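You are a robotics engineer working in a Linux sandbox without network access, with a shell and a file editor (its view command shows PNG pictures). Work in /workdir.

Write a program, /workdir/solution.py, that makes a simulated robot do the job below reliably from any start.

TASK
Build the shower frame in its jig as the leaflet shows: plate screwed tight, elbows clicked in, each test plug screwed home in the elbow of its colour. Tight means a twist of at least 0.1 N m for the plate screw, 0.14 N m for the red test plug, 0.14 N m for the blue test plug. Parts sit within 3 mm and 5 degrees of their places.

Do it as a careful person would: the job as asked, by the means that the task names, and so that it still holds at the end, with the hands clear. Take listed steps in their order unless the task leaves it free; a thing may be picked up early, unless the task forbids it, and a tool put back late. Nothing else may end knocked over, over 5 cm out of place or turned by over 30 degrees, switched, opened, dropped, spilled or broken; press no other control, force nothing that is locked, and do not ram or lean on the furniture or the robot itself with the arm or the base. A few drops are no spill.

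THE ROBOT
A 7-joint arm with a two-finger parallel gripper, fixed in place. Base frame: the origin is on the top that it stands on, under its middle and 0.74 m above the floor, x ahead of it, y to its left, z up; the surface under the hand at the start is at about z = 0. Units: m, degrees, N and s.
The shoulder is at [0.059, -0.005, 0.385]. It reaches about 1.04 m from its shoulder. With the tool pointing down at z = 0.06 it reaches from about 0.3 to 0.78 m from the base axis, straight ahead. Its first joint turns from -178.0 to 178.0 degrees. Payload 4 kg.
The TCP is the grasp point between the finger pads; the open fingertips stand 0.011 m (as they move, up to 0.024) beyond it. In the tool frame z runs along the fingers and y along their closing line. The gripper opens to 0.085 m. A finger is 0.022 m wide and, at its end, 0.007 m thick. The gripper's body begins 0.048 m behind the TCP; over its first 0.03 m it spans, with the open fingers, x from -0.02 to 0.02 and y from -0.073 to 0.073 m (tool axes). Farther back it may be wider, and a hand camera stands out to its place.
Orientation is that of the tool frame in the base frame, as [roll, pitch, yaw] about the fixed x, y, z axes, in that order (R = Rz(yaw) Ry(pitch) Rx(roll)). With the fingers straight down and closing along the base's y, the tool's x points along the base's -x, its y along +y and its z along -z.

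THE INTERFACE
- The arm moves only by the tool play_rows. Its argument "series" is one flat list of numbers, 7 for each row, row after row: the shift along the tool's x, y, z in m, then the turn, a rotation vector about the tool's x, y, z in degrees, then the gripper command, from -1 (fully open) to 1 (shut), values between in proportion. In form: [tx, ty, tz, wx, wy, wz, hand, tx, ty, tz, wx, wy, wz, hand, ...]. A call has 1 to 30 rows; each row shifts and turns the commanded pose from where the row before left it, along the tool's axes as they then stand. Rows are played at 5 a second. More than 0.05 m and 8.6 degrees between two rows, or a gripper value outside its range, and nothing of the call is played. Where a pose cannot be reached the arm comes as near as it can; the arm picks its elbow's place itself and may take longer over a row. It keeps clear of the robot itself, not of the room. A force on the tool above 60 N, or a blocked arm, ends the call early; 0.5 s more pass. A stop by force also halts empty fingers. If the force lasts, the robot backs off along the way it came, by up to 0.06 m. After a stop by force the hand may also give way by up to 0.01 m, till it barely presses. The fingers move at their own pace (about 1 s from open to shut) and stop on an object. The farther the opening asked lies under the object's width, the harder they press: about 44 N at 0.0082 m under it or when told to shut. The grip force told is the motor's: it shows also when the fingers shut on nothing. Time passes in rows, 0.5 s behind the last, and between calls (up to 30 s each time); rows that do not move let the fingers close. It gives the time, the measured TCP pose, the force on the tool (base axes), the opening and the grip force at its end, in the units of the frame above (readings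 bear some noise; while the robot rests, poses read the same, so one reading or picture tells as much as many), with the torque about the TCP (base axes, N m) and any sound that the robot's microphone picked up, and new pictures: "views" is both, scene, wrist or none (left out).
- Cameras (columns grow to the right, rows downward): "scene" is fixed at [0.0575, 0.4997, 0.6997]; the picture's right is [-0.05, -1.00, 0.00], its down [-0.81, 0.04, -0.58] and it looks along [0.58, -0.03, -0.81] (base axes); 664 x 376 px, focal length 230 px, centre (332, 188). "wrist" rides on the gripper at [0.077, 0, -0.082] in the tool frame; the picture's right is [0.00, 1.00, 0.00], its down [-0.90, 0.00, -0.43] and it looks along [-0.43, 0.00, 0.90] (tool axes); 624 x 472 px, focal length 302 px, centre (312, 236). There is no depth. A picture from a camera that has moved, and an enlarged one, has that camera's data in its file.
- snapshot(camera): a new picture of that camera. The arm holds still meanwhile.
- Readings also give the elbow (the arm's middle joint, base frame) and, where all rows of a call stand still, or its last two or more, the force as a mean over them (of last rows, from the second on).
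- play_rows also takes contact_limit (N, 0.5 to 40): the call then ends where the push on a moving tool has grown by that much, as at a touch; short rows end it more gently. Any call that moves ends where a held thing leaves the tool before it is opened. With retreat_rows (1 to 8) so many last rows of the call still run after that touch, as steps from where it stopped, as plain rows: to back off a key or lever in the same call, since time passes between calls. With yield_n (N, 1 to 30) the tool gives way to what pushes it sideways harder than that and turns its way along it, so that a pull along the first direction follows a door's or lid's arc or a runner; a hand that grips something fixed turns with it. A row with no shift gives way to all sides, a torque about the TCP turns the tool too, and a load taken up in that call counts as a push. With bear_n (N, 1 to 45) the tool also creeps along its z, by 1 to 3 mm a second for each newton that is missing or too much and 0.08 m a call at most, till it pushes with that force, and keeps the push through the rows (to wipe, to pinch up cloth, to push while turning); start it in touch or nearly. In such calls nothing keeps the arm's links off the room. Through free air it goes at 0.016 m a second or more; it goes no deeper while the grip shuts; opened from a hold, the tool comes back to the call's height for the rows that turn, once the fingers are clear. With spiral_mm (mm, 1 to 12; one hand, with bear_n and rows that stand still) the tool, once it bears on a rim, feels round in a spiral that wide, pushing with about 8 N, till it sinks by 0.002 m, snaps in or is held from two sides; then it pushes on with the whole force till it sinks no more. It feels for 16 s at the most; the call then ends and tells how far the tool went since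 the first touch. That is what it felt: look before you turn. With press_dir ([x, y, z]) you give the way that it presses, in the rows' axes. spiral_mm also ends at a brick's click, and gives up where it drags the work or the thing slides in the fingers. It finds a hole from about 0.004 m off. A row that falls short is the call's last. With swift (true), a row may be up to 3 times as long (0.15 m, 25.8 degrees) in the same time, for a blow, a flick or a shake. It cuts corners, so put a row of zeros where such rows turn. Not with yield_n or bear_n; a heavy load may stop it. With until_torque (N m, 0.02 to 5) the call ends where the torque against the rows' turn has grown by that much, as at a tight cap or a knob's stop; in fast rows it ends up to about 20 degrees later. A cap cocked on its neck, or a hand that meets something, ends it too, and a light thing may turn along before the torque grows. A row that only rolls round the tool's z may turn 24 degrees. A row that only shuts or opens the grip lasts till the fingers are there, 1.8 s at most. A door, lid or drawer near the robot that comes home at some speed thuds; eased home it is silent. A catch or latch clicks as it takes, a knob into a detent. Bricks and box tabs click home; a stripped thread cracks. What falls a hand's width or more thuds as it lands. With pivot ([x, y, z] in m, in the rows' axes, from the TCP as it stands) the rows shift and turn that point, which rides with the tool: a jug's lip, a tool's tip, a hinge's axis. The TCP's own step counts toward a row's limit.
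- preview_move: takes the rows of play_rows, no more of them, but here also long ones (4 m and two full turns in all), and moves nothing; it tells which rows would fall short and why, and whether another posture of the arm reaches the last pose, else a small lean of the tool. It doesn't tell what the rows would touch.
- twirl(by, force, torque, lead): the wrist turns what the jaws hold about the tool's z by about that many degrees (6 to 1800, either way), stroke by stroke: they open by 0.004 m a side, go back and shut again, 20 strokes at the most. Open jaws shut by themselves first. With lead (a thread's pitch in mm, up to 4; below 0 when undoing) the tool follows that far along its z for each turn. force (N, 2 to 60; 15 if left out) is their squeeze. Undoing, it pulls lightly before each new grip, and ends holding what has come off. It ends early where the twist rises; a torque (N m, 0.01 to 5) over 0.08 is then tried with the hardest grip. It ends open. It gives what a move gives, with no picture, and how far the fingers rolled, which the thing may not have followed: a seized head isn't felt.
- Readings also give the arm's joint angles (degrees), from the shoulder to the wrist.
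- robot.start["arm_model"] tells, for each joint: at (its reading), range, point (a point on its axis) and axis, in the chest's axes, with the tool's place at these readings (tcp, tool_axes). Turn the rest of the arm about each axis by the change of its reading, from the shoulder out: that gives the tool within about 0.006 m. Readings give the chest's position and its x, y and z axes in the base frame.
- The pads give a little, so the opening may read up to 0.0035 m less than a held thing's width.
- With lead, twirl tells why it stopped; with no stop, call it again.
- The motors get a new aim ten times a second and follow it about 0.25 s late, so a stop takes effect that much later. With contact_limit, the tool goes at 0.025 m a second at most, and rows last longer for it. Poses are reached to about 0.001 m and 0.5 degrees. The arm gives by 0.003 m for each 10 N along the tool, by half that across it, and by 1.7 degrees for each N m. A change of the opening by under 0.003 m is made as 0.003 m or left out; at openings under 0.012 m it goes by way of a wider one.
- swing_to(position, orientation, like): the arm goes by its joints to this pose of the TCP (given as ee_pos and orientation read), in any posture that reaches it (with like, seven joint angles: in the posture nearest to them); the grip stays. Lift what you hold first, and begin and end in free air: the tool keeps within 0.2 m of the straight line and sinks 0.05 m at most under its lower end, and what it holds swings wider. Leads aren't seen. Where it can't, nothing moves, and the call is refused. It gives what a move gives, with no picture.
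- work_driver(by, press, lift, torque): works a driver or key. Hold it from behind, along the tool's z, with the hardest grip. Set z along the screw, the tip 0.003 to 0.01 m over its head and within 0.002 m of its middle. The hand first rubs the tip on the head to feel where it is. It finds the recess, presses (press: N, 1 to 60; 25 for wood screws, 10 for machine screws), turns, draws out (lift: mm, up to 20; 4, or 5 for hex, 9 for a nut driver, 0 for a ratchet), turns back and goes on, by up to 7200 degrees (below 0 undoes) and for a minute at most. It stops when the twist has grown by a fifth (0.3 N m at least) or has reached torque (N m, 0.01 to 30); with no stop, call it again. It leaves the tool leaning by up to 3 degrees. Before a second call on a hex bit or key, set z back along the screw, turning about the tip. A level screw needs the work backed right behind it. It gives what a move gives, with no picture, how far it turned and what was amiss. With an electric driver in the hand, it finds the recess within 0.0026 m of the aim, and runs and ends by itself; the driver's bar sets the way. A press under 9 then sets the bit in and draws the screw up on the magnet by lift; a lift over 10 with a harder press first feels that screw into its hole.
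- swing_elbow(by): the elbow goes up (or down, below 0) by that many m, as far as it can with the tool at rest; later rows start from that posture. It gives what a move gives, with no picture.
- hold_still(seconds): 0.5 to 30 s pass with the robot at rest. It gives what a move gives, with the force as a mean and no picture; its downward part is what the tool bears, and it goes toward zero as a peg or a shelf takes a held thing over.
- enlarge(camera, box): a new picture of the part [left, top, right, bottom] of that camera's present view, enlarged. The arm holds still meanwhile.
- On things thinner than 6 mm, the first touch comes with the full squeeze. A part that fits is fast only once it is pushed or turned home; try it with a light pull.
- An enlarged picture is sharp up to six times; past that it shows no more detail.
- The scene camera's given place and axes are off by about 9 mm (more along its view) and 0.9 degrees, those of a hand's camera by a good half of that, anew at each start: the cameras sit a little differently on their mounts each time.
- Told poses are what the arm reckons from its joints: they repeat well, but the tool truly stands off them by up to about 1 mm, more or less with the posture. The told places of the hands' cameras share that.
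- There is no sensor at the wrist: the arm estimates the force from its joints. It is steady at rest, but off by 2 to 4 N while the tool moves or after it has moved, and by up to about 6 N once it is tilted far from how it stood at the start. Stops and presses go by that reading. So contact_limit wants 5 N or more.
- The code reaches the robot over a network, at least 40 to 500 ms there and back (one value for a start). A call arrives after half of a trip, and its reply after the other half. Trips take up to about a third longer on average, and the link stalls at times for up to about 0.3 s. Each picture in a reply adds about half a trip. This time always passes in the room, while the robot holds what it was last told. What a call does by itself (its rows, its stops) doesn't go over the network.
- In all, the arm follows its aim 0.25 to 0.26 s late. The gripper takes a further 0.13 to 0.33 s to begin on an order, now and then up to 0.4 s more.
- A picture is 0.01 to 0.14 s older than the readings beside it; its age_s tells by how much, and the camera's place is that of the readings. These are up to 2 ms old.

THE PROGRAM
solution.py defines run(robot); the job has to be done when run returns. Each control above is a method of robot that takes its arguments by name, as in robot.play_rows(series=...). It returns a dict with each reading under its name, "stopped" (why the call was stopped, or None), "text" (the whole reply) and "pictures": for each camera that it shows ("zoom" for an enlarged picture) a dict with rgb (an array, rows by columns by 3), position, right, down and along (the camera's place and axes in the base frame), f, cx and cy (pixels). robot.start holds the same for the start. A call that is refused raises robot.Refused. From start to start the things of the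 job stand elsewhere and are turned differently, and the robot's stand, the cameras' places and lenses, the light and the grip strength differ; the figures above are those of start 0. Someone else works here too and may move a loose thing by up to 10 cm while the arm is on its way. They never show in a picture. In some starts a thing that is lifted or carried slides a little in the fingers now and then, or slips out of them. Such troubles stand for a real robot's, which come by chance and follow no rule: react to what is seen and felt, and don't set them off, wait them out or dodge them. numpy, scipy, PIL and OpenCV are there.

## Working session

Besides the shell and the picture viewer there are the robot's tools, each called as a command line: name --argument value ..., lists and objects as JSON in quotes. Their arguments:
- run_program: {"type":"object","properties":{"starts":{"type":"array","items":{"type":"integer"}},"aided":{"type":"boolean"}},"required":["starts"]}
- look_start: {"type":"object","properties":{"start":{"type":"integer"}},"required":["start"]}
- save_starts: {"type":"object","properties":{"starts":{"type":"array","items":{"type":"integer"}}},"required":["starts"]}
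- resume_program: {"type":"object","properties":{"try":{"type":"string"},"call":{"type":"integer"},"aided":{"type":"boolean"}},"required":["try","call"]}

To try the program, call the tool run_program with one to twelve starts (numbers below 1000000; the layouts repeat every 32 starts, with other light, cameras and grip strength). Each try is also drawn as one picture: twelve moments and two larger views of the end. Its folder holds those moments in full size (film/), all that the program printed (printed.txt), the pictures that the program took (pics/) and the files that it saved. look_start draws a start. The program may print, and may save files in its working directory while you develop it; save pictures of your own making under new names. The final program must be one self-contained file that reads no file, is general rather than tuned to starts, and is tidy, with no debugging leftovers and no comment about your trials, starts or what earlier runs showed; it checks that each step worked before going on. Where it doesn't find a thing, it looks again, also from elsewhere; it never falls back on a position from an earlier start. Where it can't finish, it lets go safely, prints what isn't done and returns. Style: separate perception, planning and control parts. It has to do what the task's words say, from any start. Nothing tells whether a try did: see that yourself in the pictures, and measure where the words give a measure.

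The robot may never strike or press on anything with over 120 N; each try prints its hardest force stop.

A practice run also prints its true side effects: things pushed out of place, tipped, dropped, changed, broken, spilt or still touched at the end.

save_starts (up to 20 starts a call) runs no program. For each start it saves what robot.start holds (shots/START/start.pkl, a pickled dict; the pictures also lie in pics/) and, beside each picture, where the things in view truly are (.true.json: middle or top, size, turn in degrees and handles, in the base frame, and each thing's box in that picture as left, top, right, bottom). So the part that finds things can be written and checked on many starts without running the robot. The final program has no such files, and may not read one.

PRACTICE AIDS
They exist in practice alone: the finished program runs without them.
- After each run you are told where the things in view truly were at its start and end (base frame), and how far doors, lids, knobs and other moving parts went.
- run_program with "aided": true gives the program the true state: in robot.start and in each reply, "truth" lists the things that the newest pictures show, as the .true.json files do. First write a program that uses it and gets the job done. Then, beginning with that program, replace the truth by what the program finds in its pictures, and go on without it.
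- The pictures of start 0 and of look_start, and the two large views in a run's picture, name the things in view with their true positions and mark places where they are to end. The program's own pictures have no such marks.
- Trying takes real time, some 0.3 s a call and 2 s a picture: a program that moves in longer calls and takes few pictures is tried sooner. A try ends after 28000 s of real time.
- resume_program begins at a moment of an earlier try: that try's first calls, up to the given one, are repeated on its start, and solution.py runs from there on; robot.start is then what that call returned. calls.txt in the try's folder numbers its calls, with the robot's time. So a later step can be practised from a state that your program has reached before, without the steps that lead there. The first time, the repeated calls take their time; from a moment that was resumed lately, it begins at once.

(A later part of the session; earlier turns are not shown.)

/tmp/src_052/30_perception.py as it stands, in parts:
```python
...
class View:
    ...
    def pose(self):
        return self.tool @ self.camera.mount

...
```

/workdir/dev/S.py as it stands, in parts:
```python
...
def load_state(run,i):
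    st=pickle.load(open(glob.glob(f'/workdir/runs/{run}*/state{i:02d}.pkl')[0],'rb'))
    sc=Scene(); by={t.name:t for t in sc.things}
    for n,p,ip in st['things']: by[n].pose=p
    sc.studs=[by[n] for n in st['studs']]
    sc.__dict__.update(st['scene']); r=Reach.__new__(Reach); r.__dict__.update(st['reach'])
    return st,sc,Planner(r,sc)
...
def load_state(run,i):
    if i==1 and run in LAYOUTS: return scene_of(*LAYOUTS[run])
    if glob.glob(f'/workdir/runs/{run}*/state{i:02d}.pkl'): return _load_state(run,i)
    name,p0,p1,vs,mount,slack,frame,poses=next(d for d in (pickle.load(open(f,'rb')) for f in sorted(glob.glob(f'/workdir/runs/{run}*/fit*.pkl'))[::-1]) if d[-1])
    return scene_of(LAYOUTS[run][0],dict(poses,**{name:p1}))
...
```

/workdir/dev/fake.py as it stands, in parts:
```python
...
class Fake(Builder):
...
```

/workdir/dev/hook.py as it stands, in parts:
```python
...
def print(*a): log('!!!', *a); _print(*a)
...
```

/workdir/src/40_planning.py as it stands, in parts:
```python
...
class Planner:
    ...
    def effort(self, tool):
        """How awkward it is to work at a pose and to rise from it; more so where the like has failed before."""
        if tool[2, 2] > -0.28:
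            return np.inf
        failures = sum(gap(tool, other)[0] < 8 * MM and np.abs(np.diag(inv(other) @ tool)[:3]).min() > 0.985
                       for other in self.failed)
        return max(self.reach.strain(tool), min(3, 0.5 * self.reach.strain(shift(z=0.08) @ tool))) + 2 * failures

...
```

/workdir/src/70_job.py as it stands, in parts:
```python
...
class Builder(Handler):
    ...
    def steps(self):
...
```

```bash
cd /workdir && cat dev/t18.py; echo ------; cat dev/fake.py | head -170; echo ------; cat dev/t58.py; echo -----; cat dev/t59.py; echo ----; cat dev/hook.py; cat dev/L dev/R dev/SL
```

```text
from fake import *
rng=np.random.default_rng(0)
def random_spot(sc,thing,rest,gap_=0.012):
    while True:
        p=flat(*(sc.jig.pose[:2,3]+rng.uniform((-0.05,-0.5),(0.36,0.5))),sc.level,rng.uniform(0,360))@rest
        if 0.3<np.hypot(*p[:2,3])<0.7 and all(distance_between(thing.shape,p,*b,0.05)>gap_ for b in sc.bodies(thing)): return p
if __name__=='__main__':
  for run in sys.argv[1:]:
    st,sc,pl=load_state(run,1); print(run)
    T=truth(int(run.split('start')[1])); scr=[t for t in T if t['name']=='plate screw']
    for s,t in zip(sc.screws,scr): s.pose=lying_screw(*t['centre'][:2],sc.level,t['yaw'])
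    for s in sc.screws:
        if s.pose is None: s.pose=random_spot(sc,s,lying_screw(0,0,0,0))
    if any(t.pose is None for t in sc.things): print([t.name for t in sc.things if t.pose is None]); continue
    play(Fake(sc,pl,st),say=run=='033_start100')
------
# kinematic fake robot with perfect perception, to exercise the planner and the flow of steps
from S import *
import traceback
class FakeArm(Arm):
    def __init__(s, pose, reach, b):
        s.order, s.heard, s.aim, s.pose, s.opening, s.stopped, s.reach, s.b = -1.0, [], pose, pose, 0.085, None, reach, b
        s.rows = 0; s.robot = type('R', (), dict(Refused=KeyError)); s.upd(); s.worst = (1, None)
    def upd(s):
        p = s.reach.posture(s.pose, getattr(s, 'joints', None))
        if p is None: raise RuntimeError('out of reach')
        jump = np.abs(p[0] - getattr(s, 'joints', p[0])).max(); s.joints = p[0]
        if jump > 60 or np.abs(p[0][4:]).max() > 170: s.b.notes.append(f'JUMP{jump:.0f} {p[0].round()}')
    def swing(s, goal, joints):
        s.aim = s.pose = goal; s.rows += np.abs(joints - s.joints).max() / 5; s.joints = joints; s.swings = getattr(s, 'swings', 0) + 1; return True
    def follow(s, poses, rest=0, wary=True, **o):
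        for p in poses: s.aim = s.pose = p; s.upd(); s.rows += 1
        return True
    def grip(s, w): s.opening = w
    def picture(s, box=None): return s.b.first_picture
class Fake(Builder):
    def __init__(s, sc, pl, st):
        s.scene, s.planner, s.reach = sc, pl, pl.reach; s.camera = Camera(); s.camera.mount = st['mount']
        s.arm = FakeArm(pl.reach.polar(0.36, 0, 0.36), pl.reach, s); s.first_picture = st['lens']; s.load = None; s.notes = []
    def look(s, *a): return type('V', (), dict(pose=s.arm.pose @ s.camera.mount))
    def refit(s, *a, **k): return True
    def weigh_up(s, v): pass
    def look_round(s, t): s.look_down_at(t.middle, 0.33)
    def check_load(s): pass
    def hunt(s, t):
        s.views_round(t.middle, 0.36, 4); s.views_round(t.middle, 0.19 + 0.45 * t.size, 5, 28); t.lost = False
        s.notes.append('hunt')
    def lift(s, thing, grasp, height):
        s.arm.opening = grasp.width; s.load = Load(thing, inv(s.arm.pose) @ thing.pose, grasp.width); s.arm.move(shift(z=height) @ s.arm.aim)
        s.notes.append(f'lift c{grasp.cost:.1f} e{s.planner.effort(s.arm.pose):.1f}')
    def lower(s, seat, entry, *a, **k):
        s.arm.move(seat @ inv(s.load.hold)); return seat
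    def set_down(s, spot):
        t = s.load.thing; s.travel(shift(z=0.02) @ spot @ inv(s.load.hold)); s.arm.move(spot @ inv(s.load.hold)); s.let_go(); s.notes.append(f'down t{angle_between(t.pose[:3,2],EZ):.0f}')
        if t not in s.scene.screws:
            up = t.shape.toppled(unit(t.pose[2, :3] + np.random.normal(0, 0.04, 3))); mid = t.middle
            R = stood_on(t.pose[:3, :3] @ up) @ t.pose; t.pose = R; R[:2, 3] += (mid - t.middle)[:2] + np.random.normal(0, 0.005, 2) * (angle_between(up, EZ) > 15)
            R[2, 3] += s.scene.level - apply(R, t.shape.probes)[:, 2].min(); s.notes.append(f'>{angle_between(up, EZ):.0f}')
    def drag(s, t):
        tool, slide = s.planner.way_to_drag(t); s.arm.grip(0); s.travel(shift(z=0.03) @ tool); s.arm.move(slide @ tool); s.arm.move(shift(z=0.035) @ s.arm.aim); t.pose = slide @ t.pose; s.notes.append(f'drag{(slide[:2,3]*1e3).round()}')
    def square_plate(s): s.look_down_at(s.scene.plate.middle, 0.22)
    def turn_screw(s, t, tight): s.hover_over(t, 0.015, 0.04, 110)
    def click_in(s, c, top=0.04):
        e = s.scene.elbows[c]; s.arm.grip(0.019); s.travel(tool_down(e.pose[:3, 3] + (top + 0.036) * EZ, heading(e.pose[:3, 3] - s.reach.shoulder))); return True
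    def tighten_plug(s, c):
        for r in (-40, 139): s.hover_over(s.scene.plugs[c], 0.0135, 0.07, r)
import S
_fit = S.fit
def nofit(shape, pose, *a, **k): return Fit(pose, 1, 100)
def play(b, first=1, last=99, say=True):
    S.fit = nofit; ok = True
    for i, (name, step) in enumerate(b.steps()):
        if i < first or i > last: continue
        t = time.process_time(); b.notes = []; r0 = b.arm.rows
        try: step()
        except Exception as e:
            print('  FAIL', i, name, repr(e), [f.name for f in traceback.extract_tb(e.__traceback__)][1:], b.notes); ok = False; break
        if say or 'JUMP' in str(b.notes) or len(b.notes) > 4 or time.process_time() - t > 20: print('  ', i, name, f'cpu{time.process_time() - t:.0f} rows{b.arm.rows - r0:.0f} sw{b.arm.swings}', b.notes)
    S.fit = _fit
    return ok
------
from S import *
sc=Scene(); cam=Camera().mount[:3,3]
for t,G in ((sc.studs[0],stud_grasps()),(sc.clip_noggin,noggin_grasps()),(sc.drilled_noggin,noggin_grasps()),(sc.plate,plate_grasps()),(sc.elbows['red'],elbow_grasps()),(sc.plugs['red'],plug_grasps())):
    out={}
    for g in G:
        if not np.allclose(g.askew,np.eye(4)): continue
        d=distance_between(hand_shape(round(g.width+0.004,3),True),g.tool,t.shape,np.eye(4),0.02)*1e3
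        c=t.shape.distance(apply(g.tool,[cam]))[0]*1e3
        out.setdefault(round(float(np.degrees(np.arcsin(g.tool[2,0])))),[]).append((d,c))
    print(t.name,{k:tuple(np.round(np.min(v,0)).astype(int).tolist()) for k,v in sorted(out.items())})
-----
import sys,re,glob
from S import *
rows=[]
for d in sorted(sum((glob.glob(f'/workdir/runs/{p}*') for p in sys.argv[1:]),[])):
    try: L=open(d+'/log.txt').read()
    except: continue
    for step in (1,2,3,4):
        m=re.search(rf'=== {step} .*?(?====|\Z)',L,re.S)
        if not m: continue
        seg=m[0].split('!!!')[0]; ks=re.findall(r'fit(\d+) weigh (.*?) s(\S+) n(\d+)',seg)
        if len(ks)<2: continue
        name,p0,p1,vs,*_=pickle.load(open(f'{d}/fit{int(ks[-1][0]):03d}.pkl','rb')); h=inv(vs[0][1])@p1
        tail=seg[seg.index(f'fit{ks[-1][0]} weigh'):]; tries=len(re.findall("contact_limit': 10",tail))
        y=h[:3,1]*np.sign(h[1,1]); lean=np.degrees(np.arcsin(h[0,2]))
        rows.append((name.split()[-1],round(lean/12)*12,np.degrees(y[0]),np.degrees(y[2]),apply(h,(0,0,0.02))[1]*1e3,tries,int(ks[-1][3]),d[-12:]))
for kind in ('stud','noggin'):
    for lean in sorted({r[1] for r in rows}):
        R=[r for r in rows if r[0]==kind and r[1]==lean]
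        if R: A=np.array([r[2:7] for r in R]); print(kind,lean,len(R),'mean',A.mean(0),'sd',A.std(0)[:3],'max',np.abs(A).max(0)[:4])
print([ (r[0],r[1],np.round(r[2:5],1).tolist(),r[5],r[7]) for r in rows if r[5]>1])
----
# ---- development harness (never part of the final program)
import pickle, sys, traceback, os, time, base64, zlib
np.set_printoptions(suppress=True, linewidth=200, precision=2)
RESUME = None
STOP = None
def log(*a):
    with open('log.txt', 'a') as f: f.write(' '.join(map(str, a)) + '\n')
def show(p):
    return f"({p[0,3]*1e3:.1f} {p[1,3]*1e3:.1f} {p[2,3]*1e3:.1f} y{heading(p[:3,0]):.2f} t{angle_between(p[:3,2],EZ):.1f})"
class Spy:
    def __init__(s, robot): s._r = robot; s.start = robot.start; s.Refused = robot.Refused; s.n = 0; s.truth = []
    def __getattr__(s, name):
        def f(**k):
            s.n += 1
            try: r = getattr(s._r, name)(**k)
            except s.Refused as e: log(f'  #{s.n} {name} REFUSED', k, e); s.n -= 1; raise
            if r.get('truth'): s.truth = r['truth']
            if 'ee_pos' in r:
                o = {a: np.round(b).astype(int).tolist() if a == 'like' else b for a, b in k.items() if a not in ('series', 'position', 'orientation')}
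                extra = [l for l in r['text'].splitlines() if l.split(':')[0] not in KNOWN]
                log(f"  #{s.n} {name} {len(k.get('series', []))//7} {o or ''} t{r['time_s']} {np.round(np.array(r['ee_pos'])*1e3,1).tolist()} {r['orientation']} F{r['force']} T{r['torque']} w{r['gripper_width']*1e3:.1f} g{r['gripper_force']:.0f} q{np.round(r['joint angles']).astype(int).tolist()} ez{r['elbow'][2]:.2f}", *extra)
            elif 'heard' in r or 'heard' in r.get('text', ''): log(f'  #{s.n} {name} heard', r.get('heard'))
            return r
        return f
KNOWN = {'stops so far','time_s','ee_pos','orientation','force','mean force','torque','gripper_width','gripper_force','joint angles','elbow','chest position','chest axes',"joints allow a turn about the tool's z of"}
_fit = fit; FITS = [0]; B = [None]
def fit(shape, pose, views, slack, others=(), frame=None, free=False, effort=9000):
    r = _fit(shape, pose, views, slack, others, frame, free, effort)
    who = sys._getframe(1).f_code.co_name
    if not free and who not in ('<genexpr>', '<listcomp>', 'settled', 'search'):
        name = ([t.name for t in B[0].scene.things if t.shape is shape] + ['?'])[0]
        d = inv(pose) @ r.pose; FITS[0] += 1
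        if who == 'look_round': log(f' round {name} s{r.support:.2f} n{r.count}')
        elif len(views) < 5 and r.support > 0.15 or who in ('refit', 'weigh_up'):
            log(f" fit{FITS[0]} {who} {name} s{r.support:.2f} n{r.count} {show(r.pose)} d{d[:3,3]*1e3}{np.degrees(rotvec(d))}")
            pickle.dump((name, pose, r.pose, [(v.picture, v.tool, v.opening, v.load and (v.load.thing.name, v.load.hold)) for v in views], B[0].camera.mount, slack, frame,
                         {t.name: t.pose for t in B[0].scene.things}), open(f'fit{FITS[0]:03d}.pkl', 'wb'))
    return r
_weigh = Handler.weigh_up
def weigh_up(s, view):
    before = s.load.hold
    try: _weigh(s, view)
    finally:
        FITS[0] += 1; t = s.load.thing; d = inv(before) @ s.load.hold; r = _fit(t.shape, view.tool @ s.load.hold, [view], np.zeros(6))
        log(f" fit{FITS[0]} weigh {t.name} s{r.support:.2f} n{r.count} d{d[:3,3]*1e3}{np.degrees(rotvec(d))}")
        pickle.dump((t.name, view.tool @ before, view.tool @ s.load.hold, [(view.picture, view.tool, view.opening, None)], s.camera.mount, None, None, {}), open(f'fit{FITS[0]:03d}.pkl', 'wb'))
Handler.weigh_up = weigh_up
_print = print
def print(*a): log('!!!', *a); _print(*a)
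_same = looks_the_same
def looks_the_same(*a):
    r = _same(*a); log('  same', r); return r
_hunt = Looker.hunt; HUNTS = [0]
def truth_of(spy, thing):
    return [f"{t['name']} {t['centre']} {t['yaw']} t{t['tilt']};" for t in spy.truth if t['name'].split()[-1] in thing.name or 'tail' in t['name'] and 'elbow' in thing.name]
def hunt(s, thing):
    log(' hunt', thing.name, thing.pose is not None and show(thing.pose))
    try: _hunt(s, thing)
    finally: log('  truth', *truth_of(s.arm.robot, thing))
    log(' found', show(thing.pose), 'middle', thing.middle * 1e3)
Looker.hunt = hunt
def dump_views(kind, scene, thing, views, *args):
    HUNTS[0] += 1; log(f'  {kind} hunt{HUNTS[0]:02d}', *args)
    pickle.dump((kind, thing.name, args, [(v.picture, v.tool, v.opening) for v in views], views[0].camera.mount, {t.name: t.pose for t in scene.things},
                 scene.level, scene.bench_colour, thing.colours, B[0].arm.robot.truth), open(f'hunt{HUNTS[0]:02d}.pkl', 'wb'))
def spy_on(kind):
    old = getattr(Scene, kind)
    def new(s, views, thing, *args):
        dump_views(kind, s, thing, views, *args); t = time.process_time(); r = old(s, views, thing, *args); log('   ->', r, f'cpu {time.process_time() - t:.0f}'); return r
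    setattr(Scene, kind, new)
spy_on('guess'); spy_on('search_anyhow')
def save_state(b, spy, i):
    st = dict(n=spy.n, i=i, mount=b.camera.mount, aim=b.arm.aim, order=b.arm.order, reach=b.reach.__dict__,
              things=[(t.name, t.pose, (t.riding, t.lost, t.colours)) for t in b.scene.things], studs=[t.name for t in b.scene.studs],
              scene={k: getattr(b.scene, k) for k in ('level', 'bench_colour')}, lens=b.first_picture, specks=b.specks,
              load=b.load and (b.load.thing.name, b.load.hold, b.load.width),
              overview=[])
    pickle.dump(st, open(f'state{i:02d}.pkl', 'wb'))
def run(robot):
    spy = Spy(robot); first = 0
    if RESUME:
        st = pickle.load(open(RESUME, 'rb'))
        Reach.__init__ = lambda s, start: s.__dict__.update(st['reach'])
        spy.start = dict(robot.start, pictures={'wrist': st['lens']})
    b = B[0] = Builder(spy)
    if RESUME:
        spy.n, first = st['n'], st['i']; b.camera.mount, b.arm.aim, b.arm.order = st['mount'], st['aim'], st['order']
        by = {t.name: t for t in b.scene.things}
        for n, p, ip in st['things']:
            by[n].pose = p
            if ip: by[n].riding, by[n].lost, by[n].colours = ip
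        b.scene.studs = [by[n] for n in st['studs']]; b.scene.__dict__.update(st['scene'])
        b.overview = [View(p, T, w, b.camera) for p, T, w in st['overview']]
        b.specks = st.get('specks', [])
        if st['load']: b.load = Load(by[st['load'][0]], *st['load'][1:])
    try:
        for i, (name, step) in enumerate(b.steps()):
            if i < first: continue
            if i: save_state(b, spy, i)
            if i == STOP: break
            log(f'=== {i} {name} (call {spy.n}, cpu {time.process_time():.0f})'); ok = b.attempt(name, step)
            log(f'  truth', *[f"{t['name']} {t['centre']} {t['yaw']} t{t['tilt']};" for t in spy.truth])
            if not ok: raise Trouble('GAVE UP ' + name)
            if i == 0:
                pickle.dump([(v.picture, v.tool, v.opening) for v in b.overview], open('survey.pkl', 'wb'))
                log('level', b.scene.level, *[f'\n   {t.name} {show(t.pose) if t.pose is not None else None}' for t in b.scene.things])
        else: save_state(b, spy, i + 1); b.withdraw(); _print('BUILT')
    except Exception:
        save_state(b, spy, 99); log(traceback.format_exc()); print(traceback.format_exc().splitlines()[-1])
#!/bin/bash
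# L run from to : compact log
python3 - "$@" <<'P'
import sys,re,glob
t=open(glob.glob(f'/workdir/runs/{sys.argv[1]}*/log.txt')[0]).read().split('\n'); a,b=sys.argv[2],sys.argv[3] if len(sys.argv)>3 else 'zzz'
on=False
for l in t:
    if l.startswith('=== '+a+' ') or l.startswith('  #'+a[1:]+' ') and a[0]=='c': on=True
    elif l.startswith('=== '+b+' ') or l.startswith('  #'+b[1:]+' ') and b[0]=='c': break
    if on:
        l=re.sub('the force on the tool changed.*got','contact',l); l=l.replace('play_rows','p').replace("'contact_limit': ",'cl').replace(', ',',')
        if len(sys.argv)<=4: l=re.sub(r' q\[.*?\] ez\S+','',l); l=re.sub(r' T\[.*?\]','',l)
        print(l[:420])
P
#!/bin/bash
# R run : troubles, per-step call counts
for d in /workdir/runs/$1*; do echo "${d##*/} $(grep '^===' $d/log.txt | sed 's/=== \([0-9]*\).*call \([0-9]*\),.*/\2/' | awk 'NR>1{printf "%d ", $1-p}{p=$1}') $(grep '^===' $d/log.txt | tail -1 | grep -o 'cpu [0-9]*') sounds: $(grep -o 'heard.\{0,14\}' $d/log.txt | tr -cd 'a-z \n' | sed 's/heard *//' | cut -d' ' -f1 | tr '\n' ' ')"; done
#!/bin/bash
# SL run : what came before each natural slip
for d in /workdir/runs/$1*; do python3 - $d <<'P'
import sys,re
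L=open(sys.argv[1]+'/log.txt').read().split('\n')
for i,l in enumerate(L):
    if 'has left the fingers' in l and not any('DROP' in m for m in L[i-4:i]):
        calls=[m for m in L[max(0,i-40):i] if m.startswith('  #') and ' w' in m][-6:]
        print(sys.argv[1][-3:],l[4:].split(': ')[-1][4:-21],'|',' | '.join(re.sub(r'  #(\d+) (\w)\S+ (\d+) .*? t[\d.]+ \[(.*?)\] \[(.*?)\].* w(\S+) .*',lambda m:f"{m[2]}{m[3]} z{float(m[4].split(',')[2]):.0f} w{m[6]}",c) for c in calls), calls[-1][calls[-1].find(' ez')+7:][:60])
P
done
```

```bash
cd /workdir/dev && cat S.py; echo -----; cat t28.py; echo ----; cat t47.py | head -40; echo ----; OMP_NUM_THREADS=1 python t58.py; OMP_NUM_THREADS=1 python t59.py 04 05; ls ../runs | sed 's/_.*//' | uniq -c | tail -20; df -h /workdir | tail -1
```

```text
import glob,pickle,time,sys,json
exec(''.join(open(f).read() for f in sorted(glob.glob('/workdir/src/*.py'))))
from mont import mont
np.set_printoptions(suppress=True,linewidth=170,precision=2)
def survey_of(path,cache={}):
    import os
    cam=Camera(); V=[View(p,T,w,cam) for p,T,w in pickle.load(open(path+'/survey.pkl','rb'))]
    if os.path.exists(path+'/cal.pkl'): cam.mount,z=pickle.load(open(path+'/cal.pkl','rb'))
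    else: z=cam.calibrate(V); pickle.dump((cam.mount,z),open(path+'/cal.pkl','wb'))
    return V,z
def overlay(v,items,others=(),free=False):
    im=np.ascontiguousarray(v.rgb.copy())
    for sh,pose in items:
        eye=apply(inv(pose),v.pose[:3,3]); P,T=sh.outline_from(eye); P=apply(pose,P[~sh.hides(eye,P)])
        uv=v.project(P)[0]; ok=v.shows(P,others) if not free else np.all((uv>3)&(uv<v.size-4),1)
        for p in uv[ok]: im[int(round(p[1])),int(round(p[0]))]=(0,255,0); im[int(round(p[1])),int(round(p[0]))+1]=(0,255,0)
    return im
def truth(n):
    T=[]
    for c in ('scene','wrist'):
        for t in json.load(open(f'/workdir/shots/{n%32}/pics/000_{c}.true.json'))['things']:
            if not any(t['name']==u['name'] and t['centre']==u['centre'] for u in T): T.append(t)
    return T
def load_fit(run,k):
    name,p0,p1,vs,mount,slack,frame,poses=pickle.load(open(glob.glob(f'/workdir/runs/{run}*/fit{k:03d}.pkl')[0],'rb'))
    cam=Camera(); cam.mount=mount; sc=Scene(); by={t.name:t for t in sc.things}
    for n,p in poses.items(): by[n].pose=p
    V=[View(p,T,w,cam,l and Load(by[l[0]],l[1],w)) for p,T,w,l in vs]
    return by.get(name),p0,p1,V,sc
def grid(ims,cols,w=400,path='/tmp/a.png'):
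    from PIL import Image
    ims=[cv2.resize(im,(w,int(w*0.756)),interpolation=cv2.INTER_AREA) for im in ims]
    while len(ims)%cols: ims.append(ims[0]*0)
    Image.fromarray(np.vstack([np.hstack(ims[i:i+cols]) for i in range(0,len(ims),cols)])).save(path)
def load_state(run,i):
    st=pickle.load(open(glob.glob(f'/workdir/runs/{run}*/state{i:02d}.pkl')[0],'rb'))
    sc=Scene(); by={t.name:t for t in sc.things}
    for n,p,ip in st['things']: by[n].pose=p
    sc.studs=[by[n] for n in st['studs']]
    sc.__dict__.update(st['scene']); r=Reach.__new__(Reach); r.__dict__.update(st['reach'])
    return st,sc,Planner(r,sc)
_load_state=load_state
BASE,LAYOUTS=pickle.load(open('/workdir/dev/layouts.pkl','rb'))
def scene_of(level,poses):
    sc=Scene(); sc.level=level
    for t in sc.things: t.pose=None if poses.get(t.name) is None else poses[t.name].copy()
    sc.studs.sort(key=lambda s:s.pose[:3,3]@sc.jig.pose[:3,1]); r=Reach.__new__(Reach); r.__dict__.update(BASE['reach'])
    return dict(BASE),sc,Planner(r,sc)
def load_state(run,i):
    if i==1 and run in LAYOUTS: return scene_of(*LAYOUTS[run])
    if glob.glob(f'/workdir/runs/{run}*/state{i:02d}.pkl'): return _load_state(run,i)
    name,p0,p1,vs,mount,slack,frame,poses=next(d for d in (pickle.load(open(f,'rb')) for f in sorted(glob.glob(f'/workdir/runs/{run}*/fit*.pkl'))[::-1]) if d[-1])
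    return scene_of(LAYOUTS[run][0],dict(poses,**{name:p1}))
def state_at_end(run):
    import re
    st,sc,pl=load_state(run,99); by={t.name:t for t in sc.things}
    if glob.glob(f'/workdir/runs/{run}*/state99.pkl'): return st,sc,pl
    s=open(f'/workdir/runs/{run}/log.txt').read(); s=s[s.rindex('\n==='):]
    for n,x,y,z,w,t,m in re.findall(r' hunt ([a-z ]+?) [(FN].*?\n found \((\S+) (\S+) (\S+) y(\S+) t(\S+)\) middle \[(.*?)\]',s,re.S):
        th=by[n]; m=np.array(m.split(),float)*MM; c=np.mean(th.shape.bounds,axis=0)
        P=[flat(float(x)*MM,float(y)*MM,float(z)*MM,float(w))@turn(EY,p)@turn(EX,r) for p in range(-40,41,1) for r in range(0,360,2)]
        th.pose=min(P,key=lambda p:np.linalg.norm(apply(p,c)-m)*1e3+abs(angle_between(p[:3,2],EZ)-float(t))/2)
    return st,sc,pl
-----
# tumbled parts on the bench, with perfect perception
from t18 import *
import collections as C
seed=int(sys.argv[1]); rng=np.random.default_rng(seed); np.random.seed(seed); import t18; t18.rng=rng
runs=list({int(k[9:])%32:k for k in LAYOUTS}.values())
_route=Planner.route; NW=[]
def route(s,start,joints,goal,opening,load):
    try: return _route(s,start,joints,goal,opening,load)
    except NoWay:
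        if load or sys._getframe(2).f_code.co_name=='approach': NW.append(1); pickle.dump((run,{t.name:t.pose for t in s.scene.things},start,joints,goal,opening,load and (load.thing.name,load.hold,load.width)),open(f'/tmp/nw_{seed}_{k}.pkl','wb'))
        raise
Planner.route=route
kinds=sys.argv[3:] or ['stud','noggin','plate','elbow','plug']
for k in range(int(sys.argv[2])):
    run=runs[rng.integers(len(runs))]; kind=kinds[k%len(kinds)]
    st,sc,pl=load_state(run,1)
    if any(t.pose is None for t in sc.things if t not in sc.screws): continue
    b=Fake(sc,pl,st); b.arm.swings=0; i={'stud':1,'noggin':3,'plate':5,'elbow':13,'plug':15}[kind]
    J=sc.jig.pose
    for t,x,y,z,yaw,when in [(sc.studs[0],0,-135,15,0,1),(sc.studs[1],0,135,15,0,2),(sc.drilled_noggin,60,0,46,90,3),(sc.clip_noggin,-60,0,46,90,4),(sc.plate,60,0,78,-90,5),(sc.elbows['red'],60,75,81,180,13),(sc.elbows['blue'],60,-75,81,180,14)]:
        if when<i: t.pose=J@flat(x*MM,y*MM,z*MM,yaw)
    t={'stud':sc.studs[0],'noggin':sc.drilled_noggin,'plate':sc.plate,'elbow':sc.elbows['red'],'plug':sc.plugs['red']}[kind]
    while True:
        up=t.shape.toppled(unit(rng.normal(0,1,3)))
        if angle_between(up,EZ)>15 and (abs(up[0])<0.9 or kind=='plug'): break
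    rest=stood_on(up); rest=shift(*-apply(rest,t.shape.filling.mean(0))[:2],-apply(rest,t.shape.probes)[:,2].min())@rest
    t.pose=random_spot(sc,t,rest); t0=time.process_time(); mid=t.middle
    print(run,kind,f't{angle_between(up,EZ):.0f}',(mid[:2]*1e3).round(),end=' ')
    ok=play(b,i,i,False) if 0 else None
    S.fit=nofit
    try: b.steps()[i][1](); res='ok'
    except Exception as e: res='FAIL '+repr(e)+str([f.name for f in traceback.extract_tb(e.__traceback__)][2:])
    print(res,f'cpu{time.process_time()-t0:.0f}',' '.join(n.replace('lift ','').replace('down ','') for n in b.notes if n!='hunt'),flush=True)
----
# screws that lie on ledges, with perfect perception
from t18 import *
seed=int(sys.argv[1]); rng=np.random.default_rng(seed); np.random.seed(seed)
runs=list({int(k[9:])%32:k for k in LAYOUTS}.values())
kinds=sys.argv[3:] or ['stand','margin','plate','well','noggin']
for k in range(int(sys.argv[2])):
    run=runs[rng.integers(len(runs))]; kind=kinds[k%len(kinds)]
    st,sc,pl=load_state(run,1)
    if any(t.pose is None for t in sc.things if t not in sc.screws): continue
    b=Fake(sc,pl,st); b.arm.swings=0; J=sc.jig.pose
    for t,x,y,z,yaw in [(sc.studs[0],0,-135,15,0),(sc.studs[1],0,135,15,0),(sc.drilled_noggin,60,0,46,90),(sc.clip_noggin,-60,0,46,90),(sc.plate,60,0,78,-90)]:
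        t.pose=J@flat(x*MM,y*MM,z*MM,yaw)
    u=rng.uniform; t=sc.screws[0]
    base,p={'stand':(sc.stand.pose,(u(-30,30),u(-12,12),15)),'margin':(J,(u(85,122),u(-100,100),15)),'plate':(J,(u(48,72),u(-50,50),81)),
            'well':(J,(u(-35,35),u(-100,100),15)),'noggin':(J,(u(-75,-45),u(-150,150),78))}[kind]
    t.pose=lying_screw(*apply(base,np.array(p)*MM),u(0,360))@shift(z=5*MM); t0=time.process_time()
    print(run[-3:],kind,np.round(p),f'y{wrap(heading(t.pose[:3,2])-heading(J[:3,0])):.0f}',end=' ')
    S.fit=nofit
    try: b.stand_screw(t); res='ok'
    except Exception as e: res='FAIL '+repr(e)+str([f.name for f in traceback.extract_tb(e.__traceback__)][2:])
    print(res,f'cpu{time.process_time()-t0:.0f}',' '.join(n.replace('lift ','').replace('down ','') for n in b.notes if n!='hunt'),flush=True)
----
first stud {-36: (2, 19), -24: (2, 42), -12: (2, 63), 0: (2, 79), 12: (2, 95), 24: (2, 105), 36: (2, 109)}
clip noggin {-36: (-10, 10), -24: (-1, 16), -12: (2, 37), 0: (2, 53), 12: (2, 69), 24: (2, 79), 36: (-8, 84)}
drilled noggin {-36: (-8, 18), -24: (2, 41), -12: (2, 62), 0: (2, 78), 12: (2, 94), 24: (2, 104), 36: (2, 109)}
mixer plate {-36: (0, 27), -24: (1, 50), -12: (1, 71), 0: (2, 87), 12: (1, 103), 24: (1, 113), 36: (0, 118)}
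red elbow {-36: (-2, 15), -24: (2, 33), -12: (2, 53), 0: (2, 70), 12: (2, 85), 24: (2, 95), 36: (-2, 100)}
red test plug {-36: (0, 99), -24: (0, 90), -12: (1, 79), 0: (2, 81), 12: (1, 96), 24: (0, 106), 36: (0, 111)}
     12 034
      1 035
     11 036
      1 037
     11 038
      8 039
      1 040
      1 041
      1 042
      1 043
      1 044
     10 045
     10 046
      1 047
      8 048
     10 049
      1 050
      8 051
     10 052
      8 053
/dev/vda        252G   25G   57G  31% /Traceback (most recent call last):
  File "/workdir/dev/t59.py", line 12, in <module>
    name,p0,p1,vs,*_=pickle.load(open(f'{d}/fit{int(ks[-1][0]):03d}.pkl','rb')); h=inv(vs[0][1])@p1
                                 ~~~~^^^^^^^^^^^^^^^^^^^^^^^^^^^^^^^^^^^^^^^^^
FileNotFoundError: [Errno 2] No such file or directory: '/workdir/runs/048_start157/fit033.pkl'
```

```bash
cd /workdir/dev && cat > t60.py <<'E'
# which grasps the nominal steps use, per layout
from t18 import *
runs=sorted({int(k[9:])%32:k for k in LAYOUTS}.items())
part=int(sys.argv[1]); last=int(sys.argv[2])
class F2(Fake):
    def lift(s, thing, grasp, height):
        Fake.lift(s,thing,grasp,height); s.notes.pop()
        s.notes.append(f"{thing.name.split()[0]}:L{np.degrees(np.arcsin(grasp.tool[2,0])):.0f}"+(f"A{np.degrees(np.arcsin(grasp.askew[1,2])):.0f}" if abs(grasp.askew[1,2])>1e-6 else '')+f"x{grasp.tool[0,3]*1e3:.0f}e{s.planner.effort(s.arm.pose):.1f}")
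for n,run in runs[part::2]:
    st,sc,pl=load_state(run,1)
    if any(t.pose is None for t in sc.things if t not in sc.screws): print(n,run,'missing'); continue
    b=F2(sc,pl,st); b.arm.swings=0; S.fit=nofit; out=[]; t0=time.process_time()
    for i,(name,step) in enumerate(b.steps()):
        if 1<=i<=last:
            b.notes=[]
            try: step()
            except Exception as e: out.append(f'FAIL{i} {e!r}'); break
            finally: out+= [x for x in b.notes]
    print(n,run[-3:],f'jy{sc.jig.pose[1,3]*1e3:.0f}',' '.join(out),f'cpu{time.process_time()-t0:.0f}',flush=True)
E
export OMP_NUM_THREADS=1; (timeout 560 python t60.py 0 5 > /tmp/a0.txt 2>&1 &) ; timeout 560 python t60.py 1 5 > /tmp/a1.txt 2>&1; sleep 5; cat /tmp/a0.txt /tmp/a1.txt | sort -n
```

```text
0 160 jy165 second:L-12x3e0.0 first:L0x0e0.0 drilled:L0x0e0.0 clip:L-12x3e0.0 mixer:L0x0e0.0 cpu9
1 161 jy165 second:L-12x3e0.0 first:L12x-3e0.0 drilled:L0x0e0.0 clip:L-24x-5e0.4 mixer:L0x0e0.0 cpu10
2 162 jy43 second:L0x0e0.0 first:L-12x3e0.3 drilled:L0x0e0.0 clip:L-12x3e0.0 mixer:L0x0e0.0 cpu8
3 163 jy165 second:L-12x3e0.0 first:L0x0e0.0 drilled:L0x0e0.0 clip:L-12x3e0.0 mixer:L0x0e0.0 cpu8
4 164 jy166 first:L-12x3e0.0 second:L12x-3e0.0 drilled:L0x0e0.0 clip:L-12x3e0.0 mixer:L0x0e0.0 cpu9
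5 165 jy164 second:L-12x3e0.2 first:L0x0e0.0 drilled:L0x0e0.0 clip:L-12x3e0.0 mixer:L0x0e0.0 cpu8
6 166 jy265 second:L-12x3e0.0 first:L24x-5e0.5 drilled:L0x0e0.0 clip:L0x0e0.0 mixer:L0x0e0.0 cpu8
7 135 jy165 first:L-12x3e0.4 second:L0x0e0.0 drilled:L0x0e0.0 clip:L-12x3e0.0 mixer:L0x0e0.0 cpu8
8 136 jy165 second:L-12x3e0.0 first:L0x0e0.2 drilled:L0x0e0.0 clip:L-12x-3e0.3 mixer:L0x0e0.0 cpu8
9 137 jy265 second:L-12x3e0.0 first:L24A-7x-5e0.6 drilled:L0x0e0.0 clip:L0x0e0.0 mixer:L0x0e0.0 cpu9
10 138 jy165 second:L-24x5e0.0 first:L0x0e0.6 drilled:L0x0e0.0 clip:L-12x3e0.0 mixer:L0x0e0.0 cpu9
11 139 jy165 first:L-12x3e0.0 second:L0x0e0.6 drilled:L0x0e0.0 clip:L-12x3e0.0 mixer:L0x0e0.0 cpu8
12 140 jy65 second:L-12x3e0.0 first:L0x0e0.0 drilled:L0x0e0.0 clip:L-36x7e0.0 mixer:L0x0e0.0 cpu12
13 141 jy165 first:L-12x3e0.0 second:L0x0e0.4 drilled:L0x0e0.0 clip:L-12x3e0.0 mixer:L0x0e0.0 cpu8
14 142 jy165 second:L-24x5e0.0 first:L0x0e0.0 drilled:L0x0e0.0 clip:L-12A7x3e0.0 mixer:L0x0e0.0 cpu9
15 143 jy65 second:L-12x3e0.0 first:L0x0e0.0 drilled:L0x0e0.0 clip:L-36x-7e0.6 mixer:L0x0e0.0 cpu8
16 144 jy215 second:L-24x5e0.0 first:L12x-3e0.6 drilled:L0x0e0.0 clip:L-12x3e0.0 mixer:L0x0e0.0 cpu8
17 145 jy165 first:L-12x3e0.0 second:L12x-3e0.0 drilled:L0x0e0.0 clip:L-12x3e0.0 mixer:L0x0e0.0 cpu10
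18 146 jy215 second:L-24x5e0.0 first:L0x0e0.5 drilled:L0x0e0.0 clip:L-12x-3e0.6 mixer:L0x0e0.0 cpu10
19 147 jy65 second:L-12x3e0.0 first:L0x0e0.0 drilled:L0x0e0.0 clip:L-36x-7e0.4 mixer:L0x0e0.0 cpu10
20 148 jy165 second:L-12x3e0.4 first:L0x0e0.3 drilled:L0x0e0.0 clip:L-12x3e0.0 mixer:L0x0e0.0 cpu9
21 149 jy-21 second:L-24x5e0.0 first:L0x0e0.0 drilled:L0x0e0.0 clip:L-24x5e0.0 mixer:L0x0e0.0 cpu16
22 150 jy65 second:L-12x3e0.0 first:L0x0e0.0 drilled:L0x0e0.0 clip:L-36A7x7e0.0 mixer:L0x0e0.0 cpu11
23 151 jy114 second:L-12x3e0.2 first:L0x0e0.0 drilled:L0x0e0.0 clip:L-24A7x5e0.0 mixer:L0x0e0.0 cpu10
24 152 jy-34 first:L0x0e0.1 second:L-12x-3e0.4 drilled:L0x0e0.0 clip:L-36A13x7e0.0 mixer:L0x0e0.0 cpu10
25 153 jy214 second:L-24x5e0.0 first:L12x-3e0.1 drilled:L0x0e0.0 clip:L0x0e0.1 mixer:L0x0e0.0 cpu8
26 154 jy-35 first:L0x0e0.0 second:L-12x3e0.0 drilled:L0x0e0.0 clip:L-36A13x7e0.0 mixer:L0x0e0.0 cpu11
27 155 jy215 second:L-12x3e0.0 first:L12x-3e0.3 drilled:L0x0e0.0 clip:L-12A7x3e0.0 mixer:L0x0e0.0 cpu12
28 156 jy115 second:L-12x-3e0.0 first:L0x0e0.0 drilled:L0x0e0.0 clip:L-24x-5e0.1 mixer:L0x0e0.0 cpu10
29 157 jy115 second:L-12x3e0.0 first:L0x0e0.2 drilled:L0x0e0.0 clip:L-24A-7x-25e0.2 mixer:L0x0e0.0 cpu13
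30 158 jy-21 first:L-24x5e0.0 second:L0x0e0.0 drilled:L0x0e0.0 clip:L-24x5e0.0 mixer:L0x0e0.0 cpu15
31 159 jy165 second:L-12x3e0.1 first:L0x0e0.0 drilled:L0x0e0.0 clip:L-12x3e0.0 mixer:L0x0e0.0 cpu8
```

```bash
cd /workdir && cat src/30_perception.py
```

```text
# =============================================================================
# Perception: pictures of the hand's camera, and shapes fitted to their edges
# =============================================================================

class Camera:
    """The hand's camera and its place in the tool frame, which is told only roughly."""

    def __init__(self):
        self.mount = shift(0.077, 0, -0.082) @ turn(EZ, 90) @ turn(EX, -25.5)

    def calibrate(self, views):
        """Corrects the mount from the finger pads and from overlapping views. Returns the bench's height."""
        middle = np.median([view.rgb for view in views], axis=0).astype(np.uint8)
        fingers = View(dict(views[0].picture, rgb=middle), np.eye(4), views[0].opening, self)
        pads = pad_edges(fingers.opening)

        def shift_to_pads(starts, slack):
            fits = [fit(pads, shift(*(start * self.mount[:3, 2])), [fingers], (*slack, 0, 0, 0),
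                        frame=self.mount, free=True) for start in starts]
            best = max(fits, key=lambda found: found.support)
            if best.support < 0.5:
                raise Trouble("the finger pads don't show clearly enough to calibrate the camera")
            self.mount = inv(best.pose) @ self.mount

        def meet(rotation):
            a, b = (tools[pairs[:, i].astype(int)] @ twist([0, 0, 0, *rotation]) @ self.mount for i in (0, 1))
            ray_a = unit(np.einsum("nij,nj->ni", a[:, :3, :3], pairs[:, 2:5]))
            ray_b = unit(np.einsum("nij,nj->ni", b[:, :3, :3], pairs[:, 5:8]))
            across, base = np.cross(ray_a, ray_b), b[:, :3, 3] - a[:, :3, 3]
            sine = np.linalg.norm(across, axis=1).clip(1e-6)
            reach = np.sum(np.cross(base, ray_b) * across, axis=1) / sine ** 2
            return np.sum(base * across, axis=1) / sine, a[:, 2, 3] + reach * ray_a[:, 2], sine

        shift_to_pads(np.arange(-30, 31, 6) * MM, (0.018, 0.018, 0.005))
        tools, pairs = np.array([view.tool for view in views]), match_features(views)
        miss, height, sine = meet(np.zeros(3))
        pairs = pairs[(np.abs(miss) < 0.03) & (sine > 0.2) & (np.abs(height - 0.1) < 0.2)]
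        if len(pairs) < 30:
            raise Trouble("too few features to calibrate the camera")
        for _ in range(2):
            found = least_squares(lambda x: meet(x)[0], np.zeros(3), loss="cauchy", f_scale=0.7 * MM, x_scale=0.01)
            self.mount = twist([0, 0, 0, *found.x]) @ self.mount
            shift_to_pads([0], (MM, MM, MM))
        miss, height, _ = meet(np.zeros(3))
        return float(np.median(np.r_[0, height[(np.abs(miss) < 1.5 * MM) & (np.abs(height) < 4 * MM)]]))


class View:
    """A picture with the state of the hand when it was taken."""

    def __init__(self, picture, tool, opening, camera, load=None):
        self.picture, self.tool, self.opening, self.camera = picture, tool, opening, camera
        self.load = load
        self.rgb = np.asarray(picture["rgb"], np.uint8)
        self.focal, self.centre = picture["f"], np.array([picture["cx"], picture["cy"]]) - 0.5
        self.size = np.array(self.rgb.shape[1::-1])
        self.tones = (4000 * cv2.GaussianBlur(np.sqrt(self.rgb.astype(np.float32) + 10), (0, 0), 0.7)).astype(np.uint16)
        self.hand = hand_shape(round(opening, 4))

    @property
    def pose(self):
        return self.tool @ self.camera.mount

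    def project(self, points):
        """Pixels and depths of points in the base frame."""
        local = apply(inv(self.pose), points)
        depth = local[:, 2].clip(min=1e-3)
        return local[:, :2] / depth[:, None] * self.focal + self.centre, depth

    def rays(self, pixels):
        """Directions through pixels, in the camera's axes."""
        return np.c_[(np.asarray(pixels) - self.centre) / self.focal, np.ones(len(pixels))]

    def tone(self, pixels):
        """The colours at a grid of pixels, on a scale on which the grain is about even."""
        return cv2.remap(self.tones, pixels.astype(np.float32), None, cv2.INTER_LINEAR,
                         borderMode=cv2.BORDER_REPLICATE) / np.float32(4000)

    def carried(self, apart_from):
        """The thing in the fingers as a (shape, pose) pair in a list, unless it has the given shape."""
        if self.load is None or self.load.thing.shape is apart_from:
            return []
        return [(self.load.thing.shape, self.tool @ self.load.hold)]

    def shows(self, points, others=()):
        """Which points lie in the picture and behind neither the hand nor one of the (shape, pose) pairs."""
        pixels, depth = self.project(points)
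        seen = (depth > 0.02) & np.all((pixels > 3) & (pixels < self.size - 4), axis=1)
        eye = self.pose[:3, 3]
        for shape, pose, grow in [(self.hand, self.tool, 1 * MM)] + [(*other, -0.25 * MM) for other in others]:
            seen[seen] = ~shape.hides(apply(inv(pose), eye), apply(inv(pose), points[seen]), grow)
        return seen

    def open_pixels(self, others=(), floor=-np.inf):
        """A mask of the pixels left free by the hand, and by the (shape, pose) pairs where they rise over a floor."""
        mask = np.full(self.rgb.shape[:2], 255, np.uint8)
        for shape, pose, rim in [(self.hand, self.tool, 12)] + [(*other, 4) for other in others]:
            for corners in (apply(pose, corners) for corners in shape.corners):
                pixels, depth = self.project(corners)
                if shape is self.hand or depth.min() > 0.02 and corners[:, 2].max() > floor:
                    hull = cv2.convexHull(pixels.clip(-5000, 5000).round().astype(np.int32))
                    cv2.polylines(cv2.fillConvexPoly(mask, hull, 0), [hull], True, 0, rim)
        return mask

    def box_round(self, points):
        """The part of the picture to enlarge so as to see these points in detail."""
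        pixels = self.project(points)[0]
        low, high = pixels.min(0), pixels.max(0)
        size = self.size * np.clip(((high - low + 16) / self.size).max(), 1 / 6, 1)
        corner = np.clip((low + high - size) / 2, 0, self.size - size)
        return [int(v) for v in (*corner, *(corner + size))]

    def edges_across(self, pixels, normals, reach):
        """Offsets (in pixels) and strengths (0 to 1) of the edges that cross each normal."""
        steps = np.arange(-reach - 2, reach + 3, dtype=np.float32)
        profile = 0
        for aside in (-1.5, 0, 1.5):
            at = (pixels + aside * normals[:, ::-1] * (-1, 1))[:, None] + steps[:, None] * normals[:, None]
            profile = profile + self.tone(at) / 3
        slope = np.linalg.norm(profile[:, 2:] - profile[:, :-2], axis=2)
        before, here, after = slope[:, :-2], slope[:, 1:-1], slope[:, 2:]
        peak = (here > before) & (here >= after)
        offsets = steps[2:-2] + peak * 0.5 * (before - after) / np.where(peak, before - 2 * here + after, -1)
        strengths = peak * here ** 2 / (here ** 2 + 0.6 ** 2)
        best = np.argsort(-strengths, axis=1)[:, :12]
        pad = ((0, 0), (0, 12 - best.shape[1]))
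        return np.pad(np.take_along_axis(offsets, best, 1), pad), np.pad(np.take_along_axis(strengths, best, 1), pad)


def looks_the_same(before, after, point, radius):
    """Whether the level patch round a point shows the same pattern in two views."""
    steps = np.linspace(-2.2 * radius, 2.2 * radius, 81)
    grid = point + np.stack([*np.meshgrid(steps, steps), np.zeros((81, 81))], axis=-1).reshape(-1, 3)
    patches = [view.tone(view.project(grid)[0].reshape(81, 81, 2)).mean(2) for view in (before, after)]
    a, b = [cv2.GaussianBlur(patch, (0, 0), 0.8) - cv2.GaussianBlur(patch, (0, 0), 3) for patch in patches]
    return cv2.matchTemplate(a, b[22:59, 22:59], cv2.TM_CCOEFF_NORMED).max() > 0.55


def match_features(views):
    """Rows of two view numbers and the two rays along which they see the same spot."""
    sift, found, pairs = cv2.SIFT_create(1800, contrastThreshold=0.01, enable_precise_upscale=True), [], []
    for view in views:
        spots, codes = sift.detectAndCompute(cv2.cvtColor(view.rgb, cv2.COLOR_RGB2GRAY), view.open_pixels())
        found.append((view.rays([spot.pt for spot in spots]), codes))
    for i, j in itertools.combinations(range(len(views)), 2):
        for best, second in cv2.BFMatcher().knnMatch(found[i][1], found[j][1], k=2):
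            if best.distance < 0.72 * second.distance:
                pairs.append((i, j, *found[i][0][best.queryIdx], *found[j][0][best.trainIdx]))
    return np.array(pairs).reshape(-1, 8)


class Fit(collections.namedtuple("Fit", "pose support count")):
    @property
    def merit(self):
        """The support, made less if only a few edge points were in sight."""
        return self.support * min(1, self.count / 170)


def gather_edges(shape, pose, views, frame, reach, others, free):
    """For each edge point in sight: its motion per change of the frame, nearby edges, and a pixel's size."""
    rows = []
    for view in views:
        eye = apply(inv(pose), view.pose[:3, 3])
        points, tangents = shape.outline_from(eye)
        seen = ~shape.hides(eye, points)
        points, tangents = apply(pose, points[seen]), tangents[seen] @ pose[:3, :3].T
        seen = np.ones(len(points), bool) if free else view.shows(points, [*others, *view.carried(shape)])
        sight = unit(points - view.pose[:3, 3])
        seen &= np.linalg.norm(np.cross(sight, tangents), axis=1) > 0.3
        if seen.sum() < 3:
            continue
        points, normals = points[seen], unit(np.cross(sight[seen], tangents[seen]))
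        pixels, depth = view.project(points)
        along = unit(view.project(points + 0.1 * MM * tangents[seen])[0] - pixels)
        across = along[:, ::-1] * (-1, 1)
        pixel = 0.1 * MM / np.sum((view.project(points + 0.1 * MM * normals)[0] - pixels) * across, axis=1)
        across, pixel = across * np.sign(pixel)[:, None], np.abs(pixel)
        offsets, strengths = view.edges_across(pixels, across, int(np.clip(reach / np.median(pixel), 4, 90)))
        motion = np.c_[normals @ frame[:3, :3], np.cross(points - frame[:3, 3], normals) @ frame[:3, :3]]
        rows.append((motion, offsets * pixel[:, None], strengths, pixel))
    return [np.concatenate(part) for part in zip(*rows)]


def grid_steps(spans, blur):
    return np.where(spans > blur, np.ceil(spans / blur), 0).astype(int)


def search_grid(motion, offsets, strengths, slack, levers, blur):
    """The change within the slack that lays the most edge points on edges."""
    counts = grid_steps(slack * levers, blur)
    pick = np.unique(np.linspace(0, len(motion) - 1, 500 if np.prod(2 * counts + 1) < 10000 else 250).astype(int))
    axes = [np.linspace(-s, s, 2 * n + 1) if n else [0] for s, n in zip(slack, counts)]
    grid = np.stack(np.meshgrid(*axes, indexing="ij"), axis=-1).reshape(-1, 6).astype(np.float32)
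    rates = motion[pick].T.astype(np.float32) / np.float32(blur / 2)
    half = int((np.abs(grid).max(0) @ np.abs(rates)).max()) + 1
    apart = (offsets[pick, None, :] - (np.arange(-half, half + 1) * blur / 2)[None, :, None]) / blur
    table = (strengths[pick, None, :] * np.exp(-0.5 * apart ** 2)).max(2).astype(np.float32)
    middles = np.arange(len(pick), dtype=np.float32) * table.shape[1] + np.float32(half + 0.5)
    scores = np.concatenate([table.take((grid[i:i + 500] @ rates + middles).astype(np.int32)).mean(1)
                             for i in range(0, len(grid), 500)])
    return grid[np.argmax(scores - 0.004 * np.sum((grid / slack.clip(1e-9)) ** 2, axis=1))].astype(float)


def fit(shape, pose, views, slack, others=(), frame=None, free=False, effort=9000):
    """Moves a shape till its edges lie on those in the views.

    slack tells how far it may be off: three shifts and three turns (degrees) in the frame, which is the
    shape's own unless given. The support is the share of the edge points in sight that found an edge.
    """
    frame = pose if frame is None else frame
    slack = np.r_[slack[:3], np.radians(slack[3:])]
    arms = apply(inv(frame) @ pose, np.vstack([shape.points, *[rod[0] for rod in shape.rods]]))
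    levers = np.r_[1, 1, 1, [np.delete(np.abs(arms), i, 1).max() for i in range(3)]]
    loose, total, window = slack > 0, np.zeros(6), slack.copy()
    for _ in range(6):
        place = frame @ twist(total)
        span = np.linalg.norm(window * levers)
        edges = gather_edges(shape, place @ inv(frame) @ pose, views, place, span + 1 * MM, others, free)
        if not edges:
            return Fit(pose, 0.0, 0)
        motion, offsets, strengths, pixel = edges
        fine = np.hypot(0.7 * pixel, 0.15 * MM)
        blur = max(np.median(fine), (window * levers).max() / 12)
        while np.prod(2 * grid_steps(window * levers, blur) + 1) > effort:
            blur *= 1.1
        change = search_grid(motion, offsets, strengths, window, levers, blur)
        for width in np.geomspace(blur, blur / 3, 6):
            width = np.maximum(fine, width)
            pull = strengths * np.exp(-0.5 * ((offsets - (motion @ change)[:, None]) / width[:, None]) ** 2)
            nearest = np.take_along_axis(offsets, pull.argmax(1)[:, None], 1)[:, 0]
            weights, prior = pull.max(1) / width ** 2 / 4, 1 / slack[loose] ** 2
            normal = motion[:, loose].T @ (motion[:, loose] * weights[:, None]) + np.diag(prior)
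            change[loose] = np.linalg.solve(normal, motion[:, loose].T @ (weights * nearest) - prior * total[loose])
        total += change
        if blur <= np.median(fine) and np.abs(change * levers).max() < np.median(fine):
            break
        window = np.minimum(window, (2.5 * blur if blur > np.median(fine) else 0) / levers)
    return Fit(frame @ twist(total) @ inv(frame) @ pose, float(pull.max(1).mean()), len(pixel))
```

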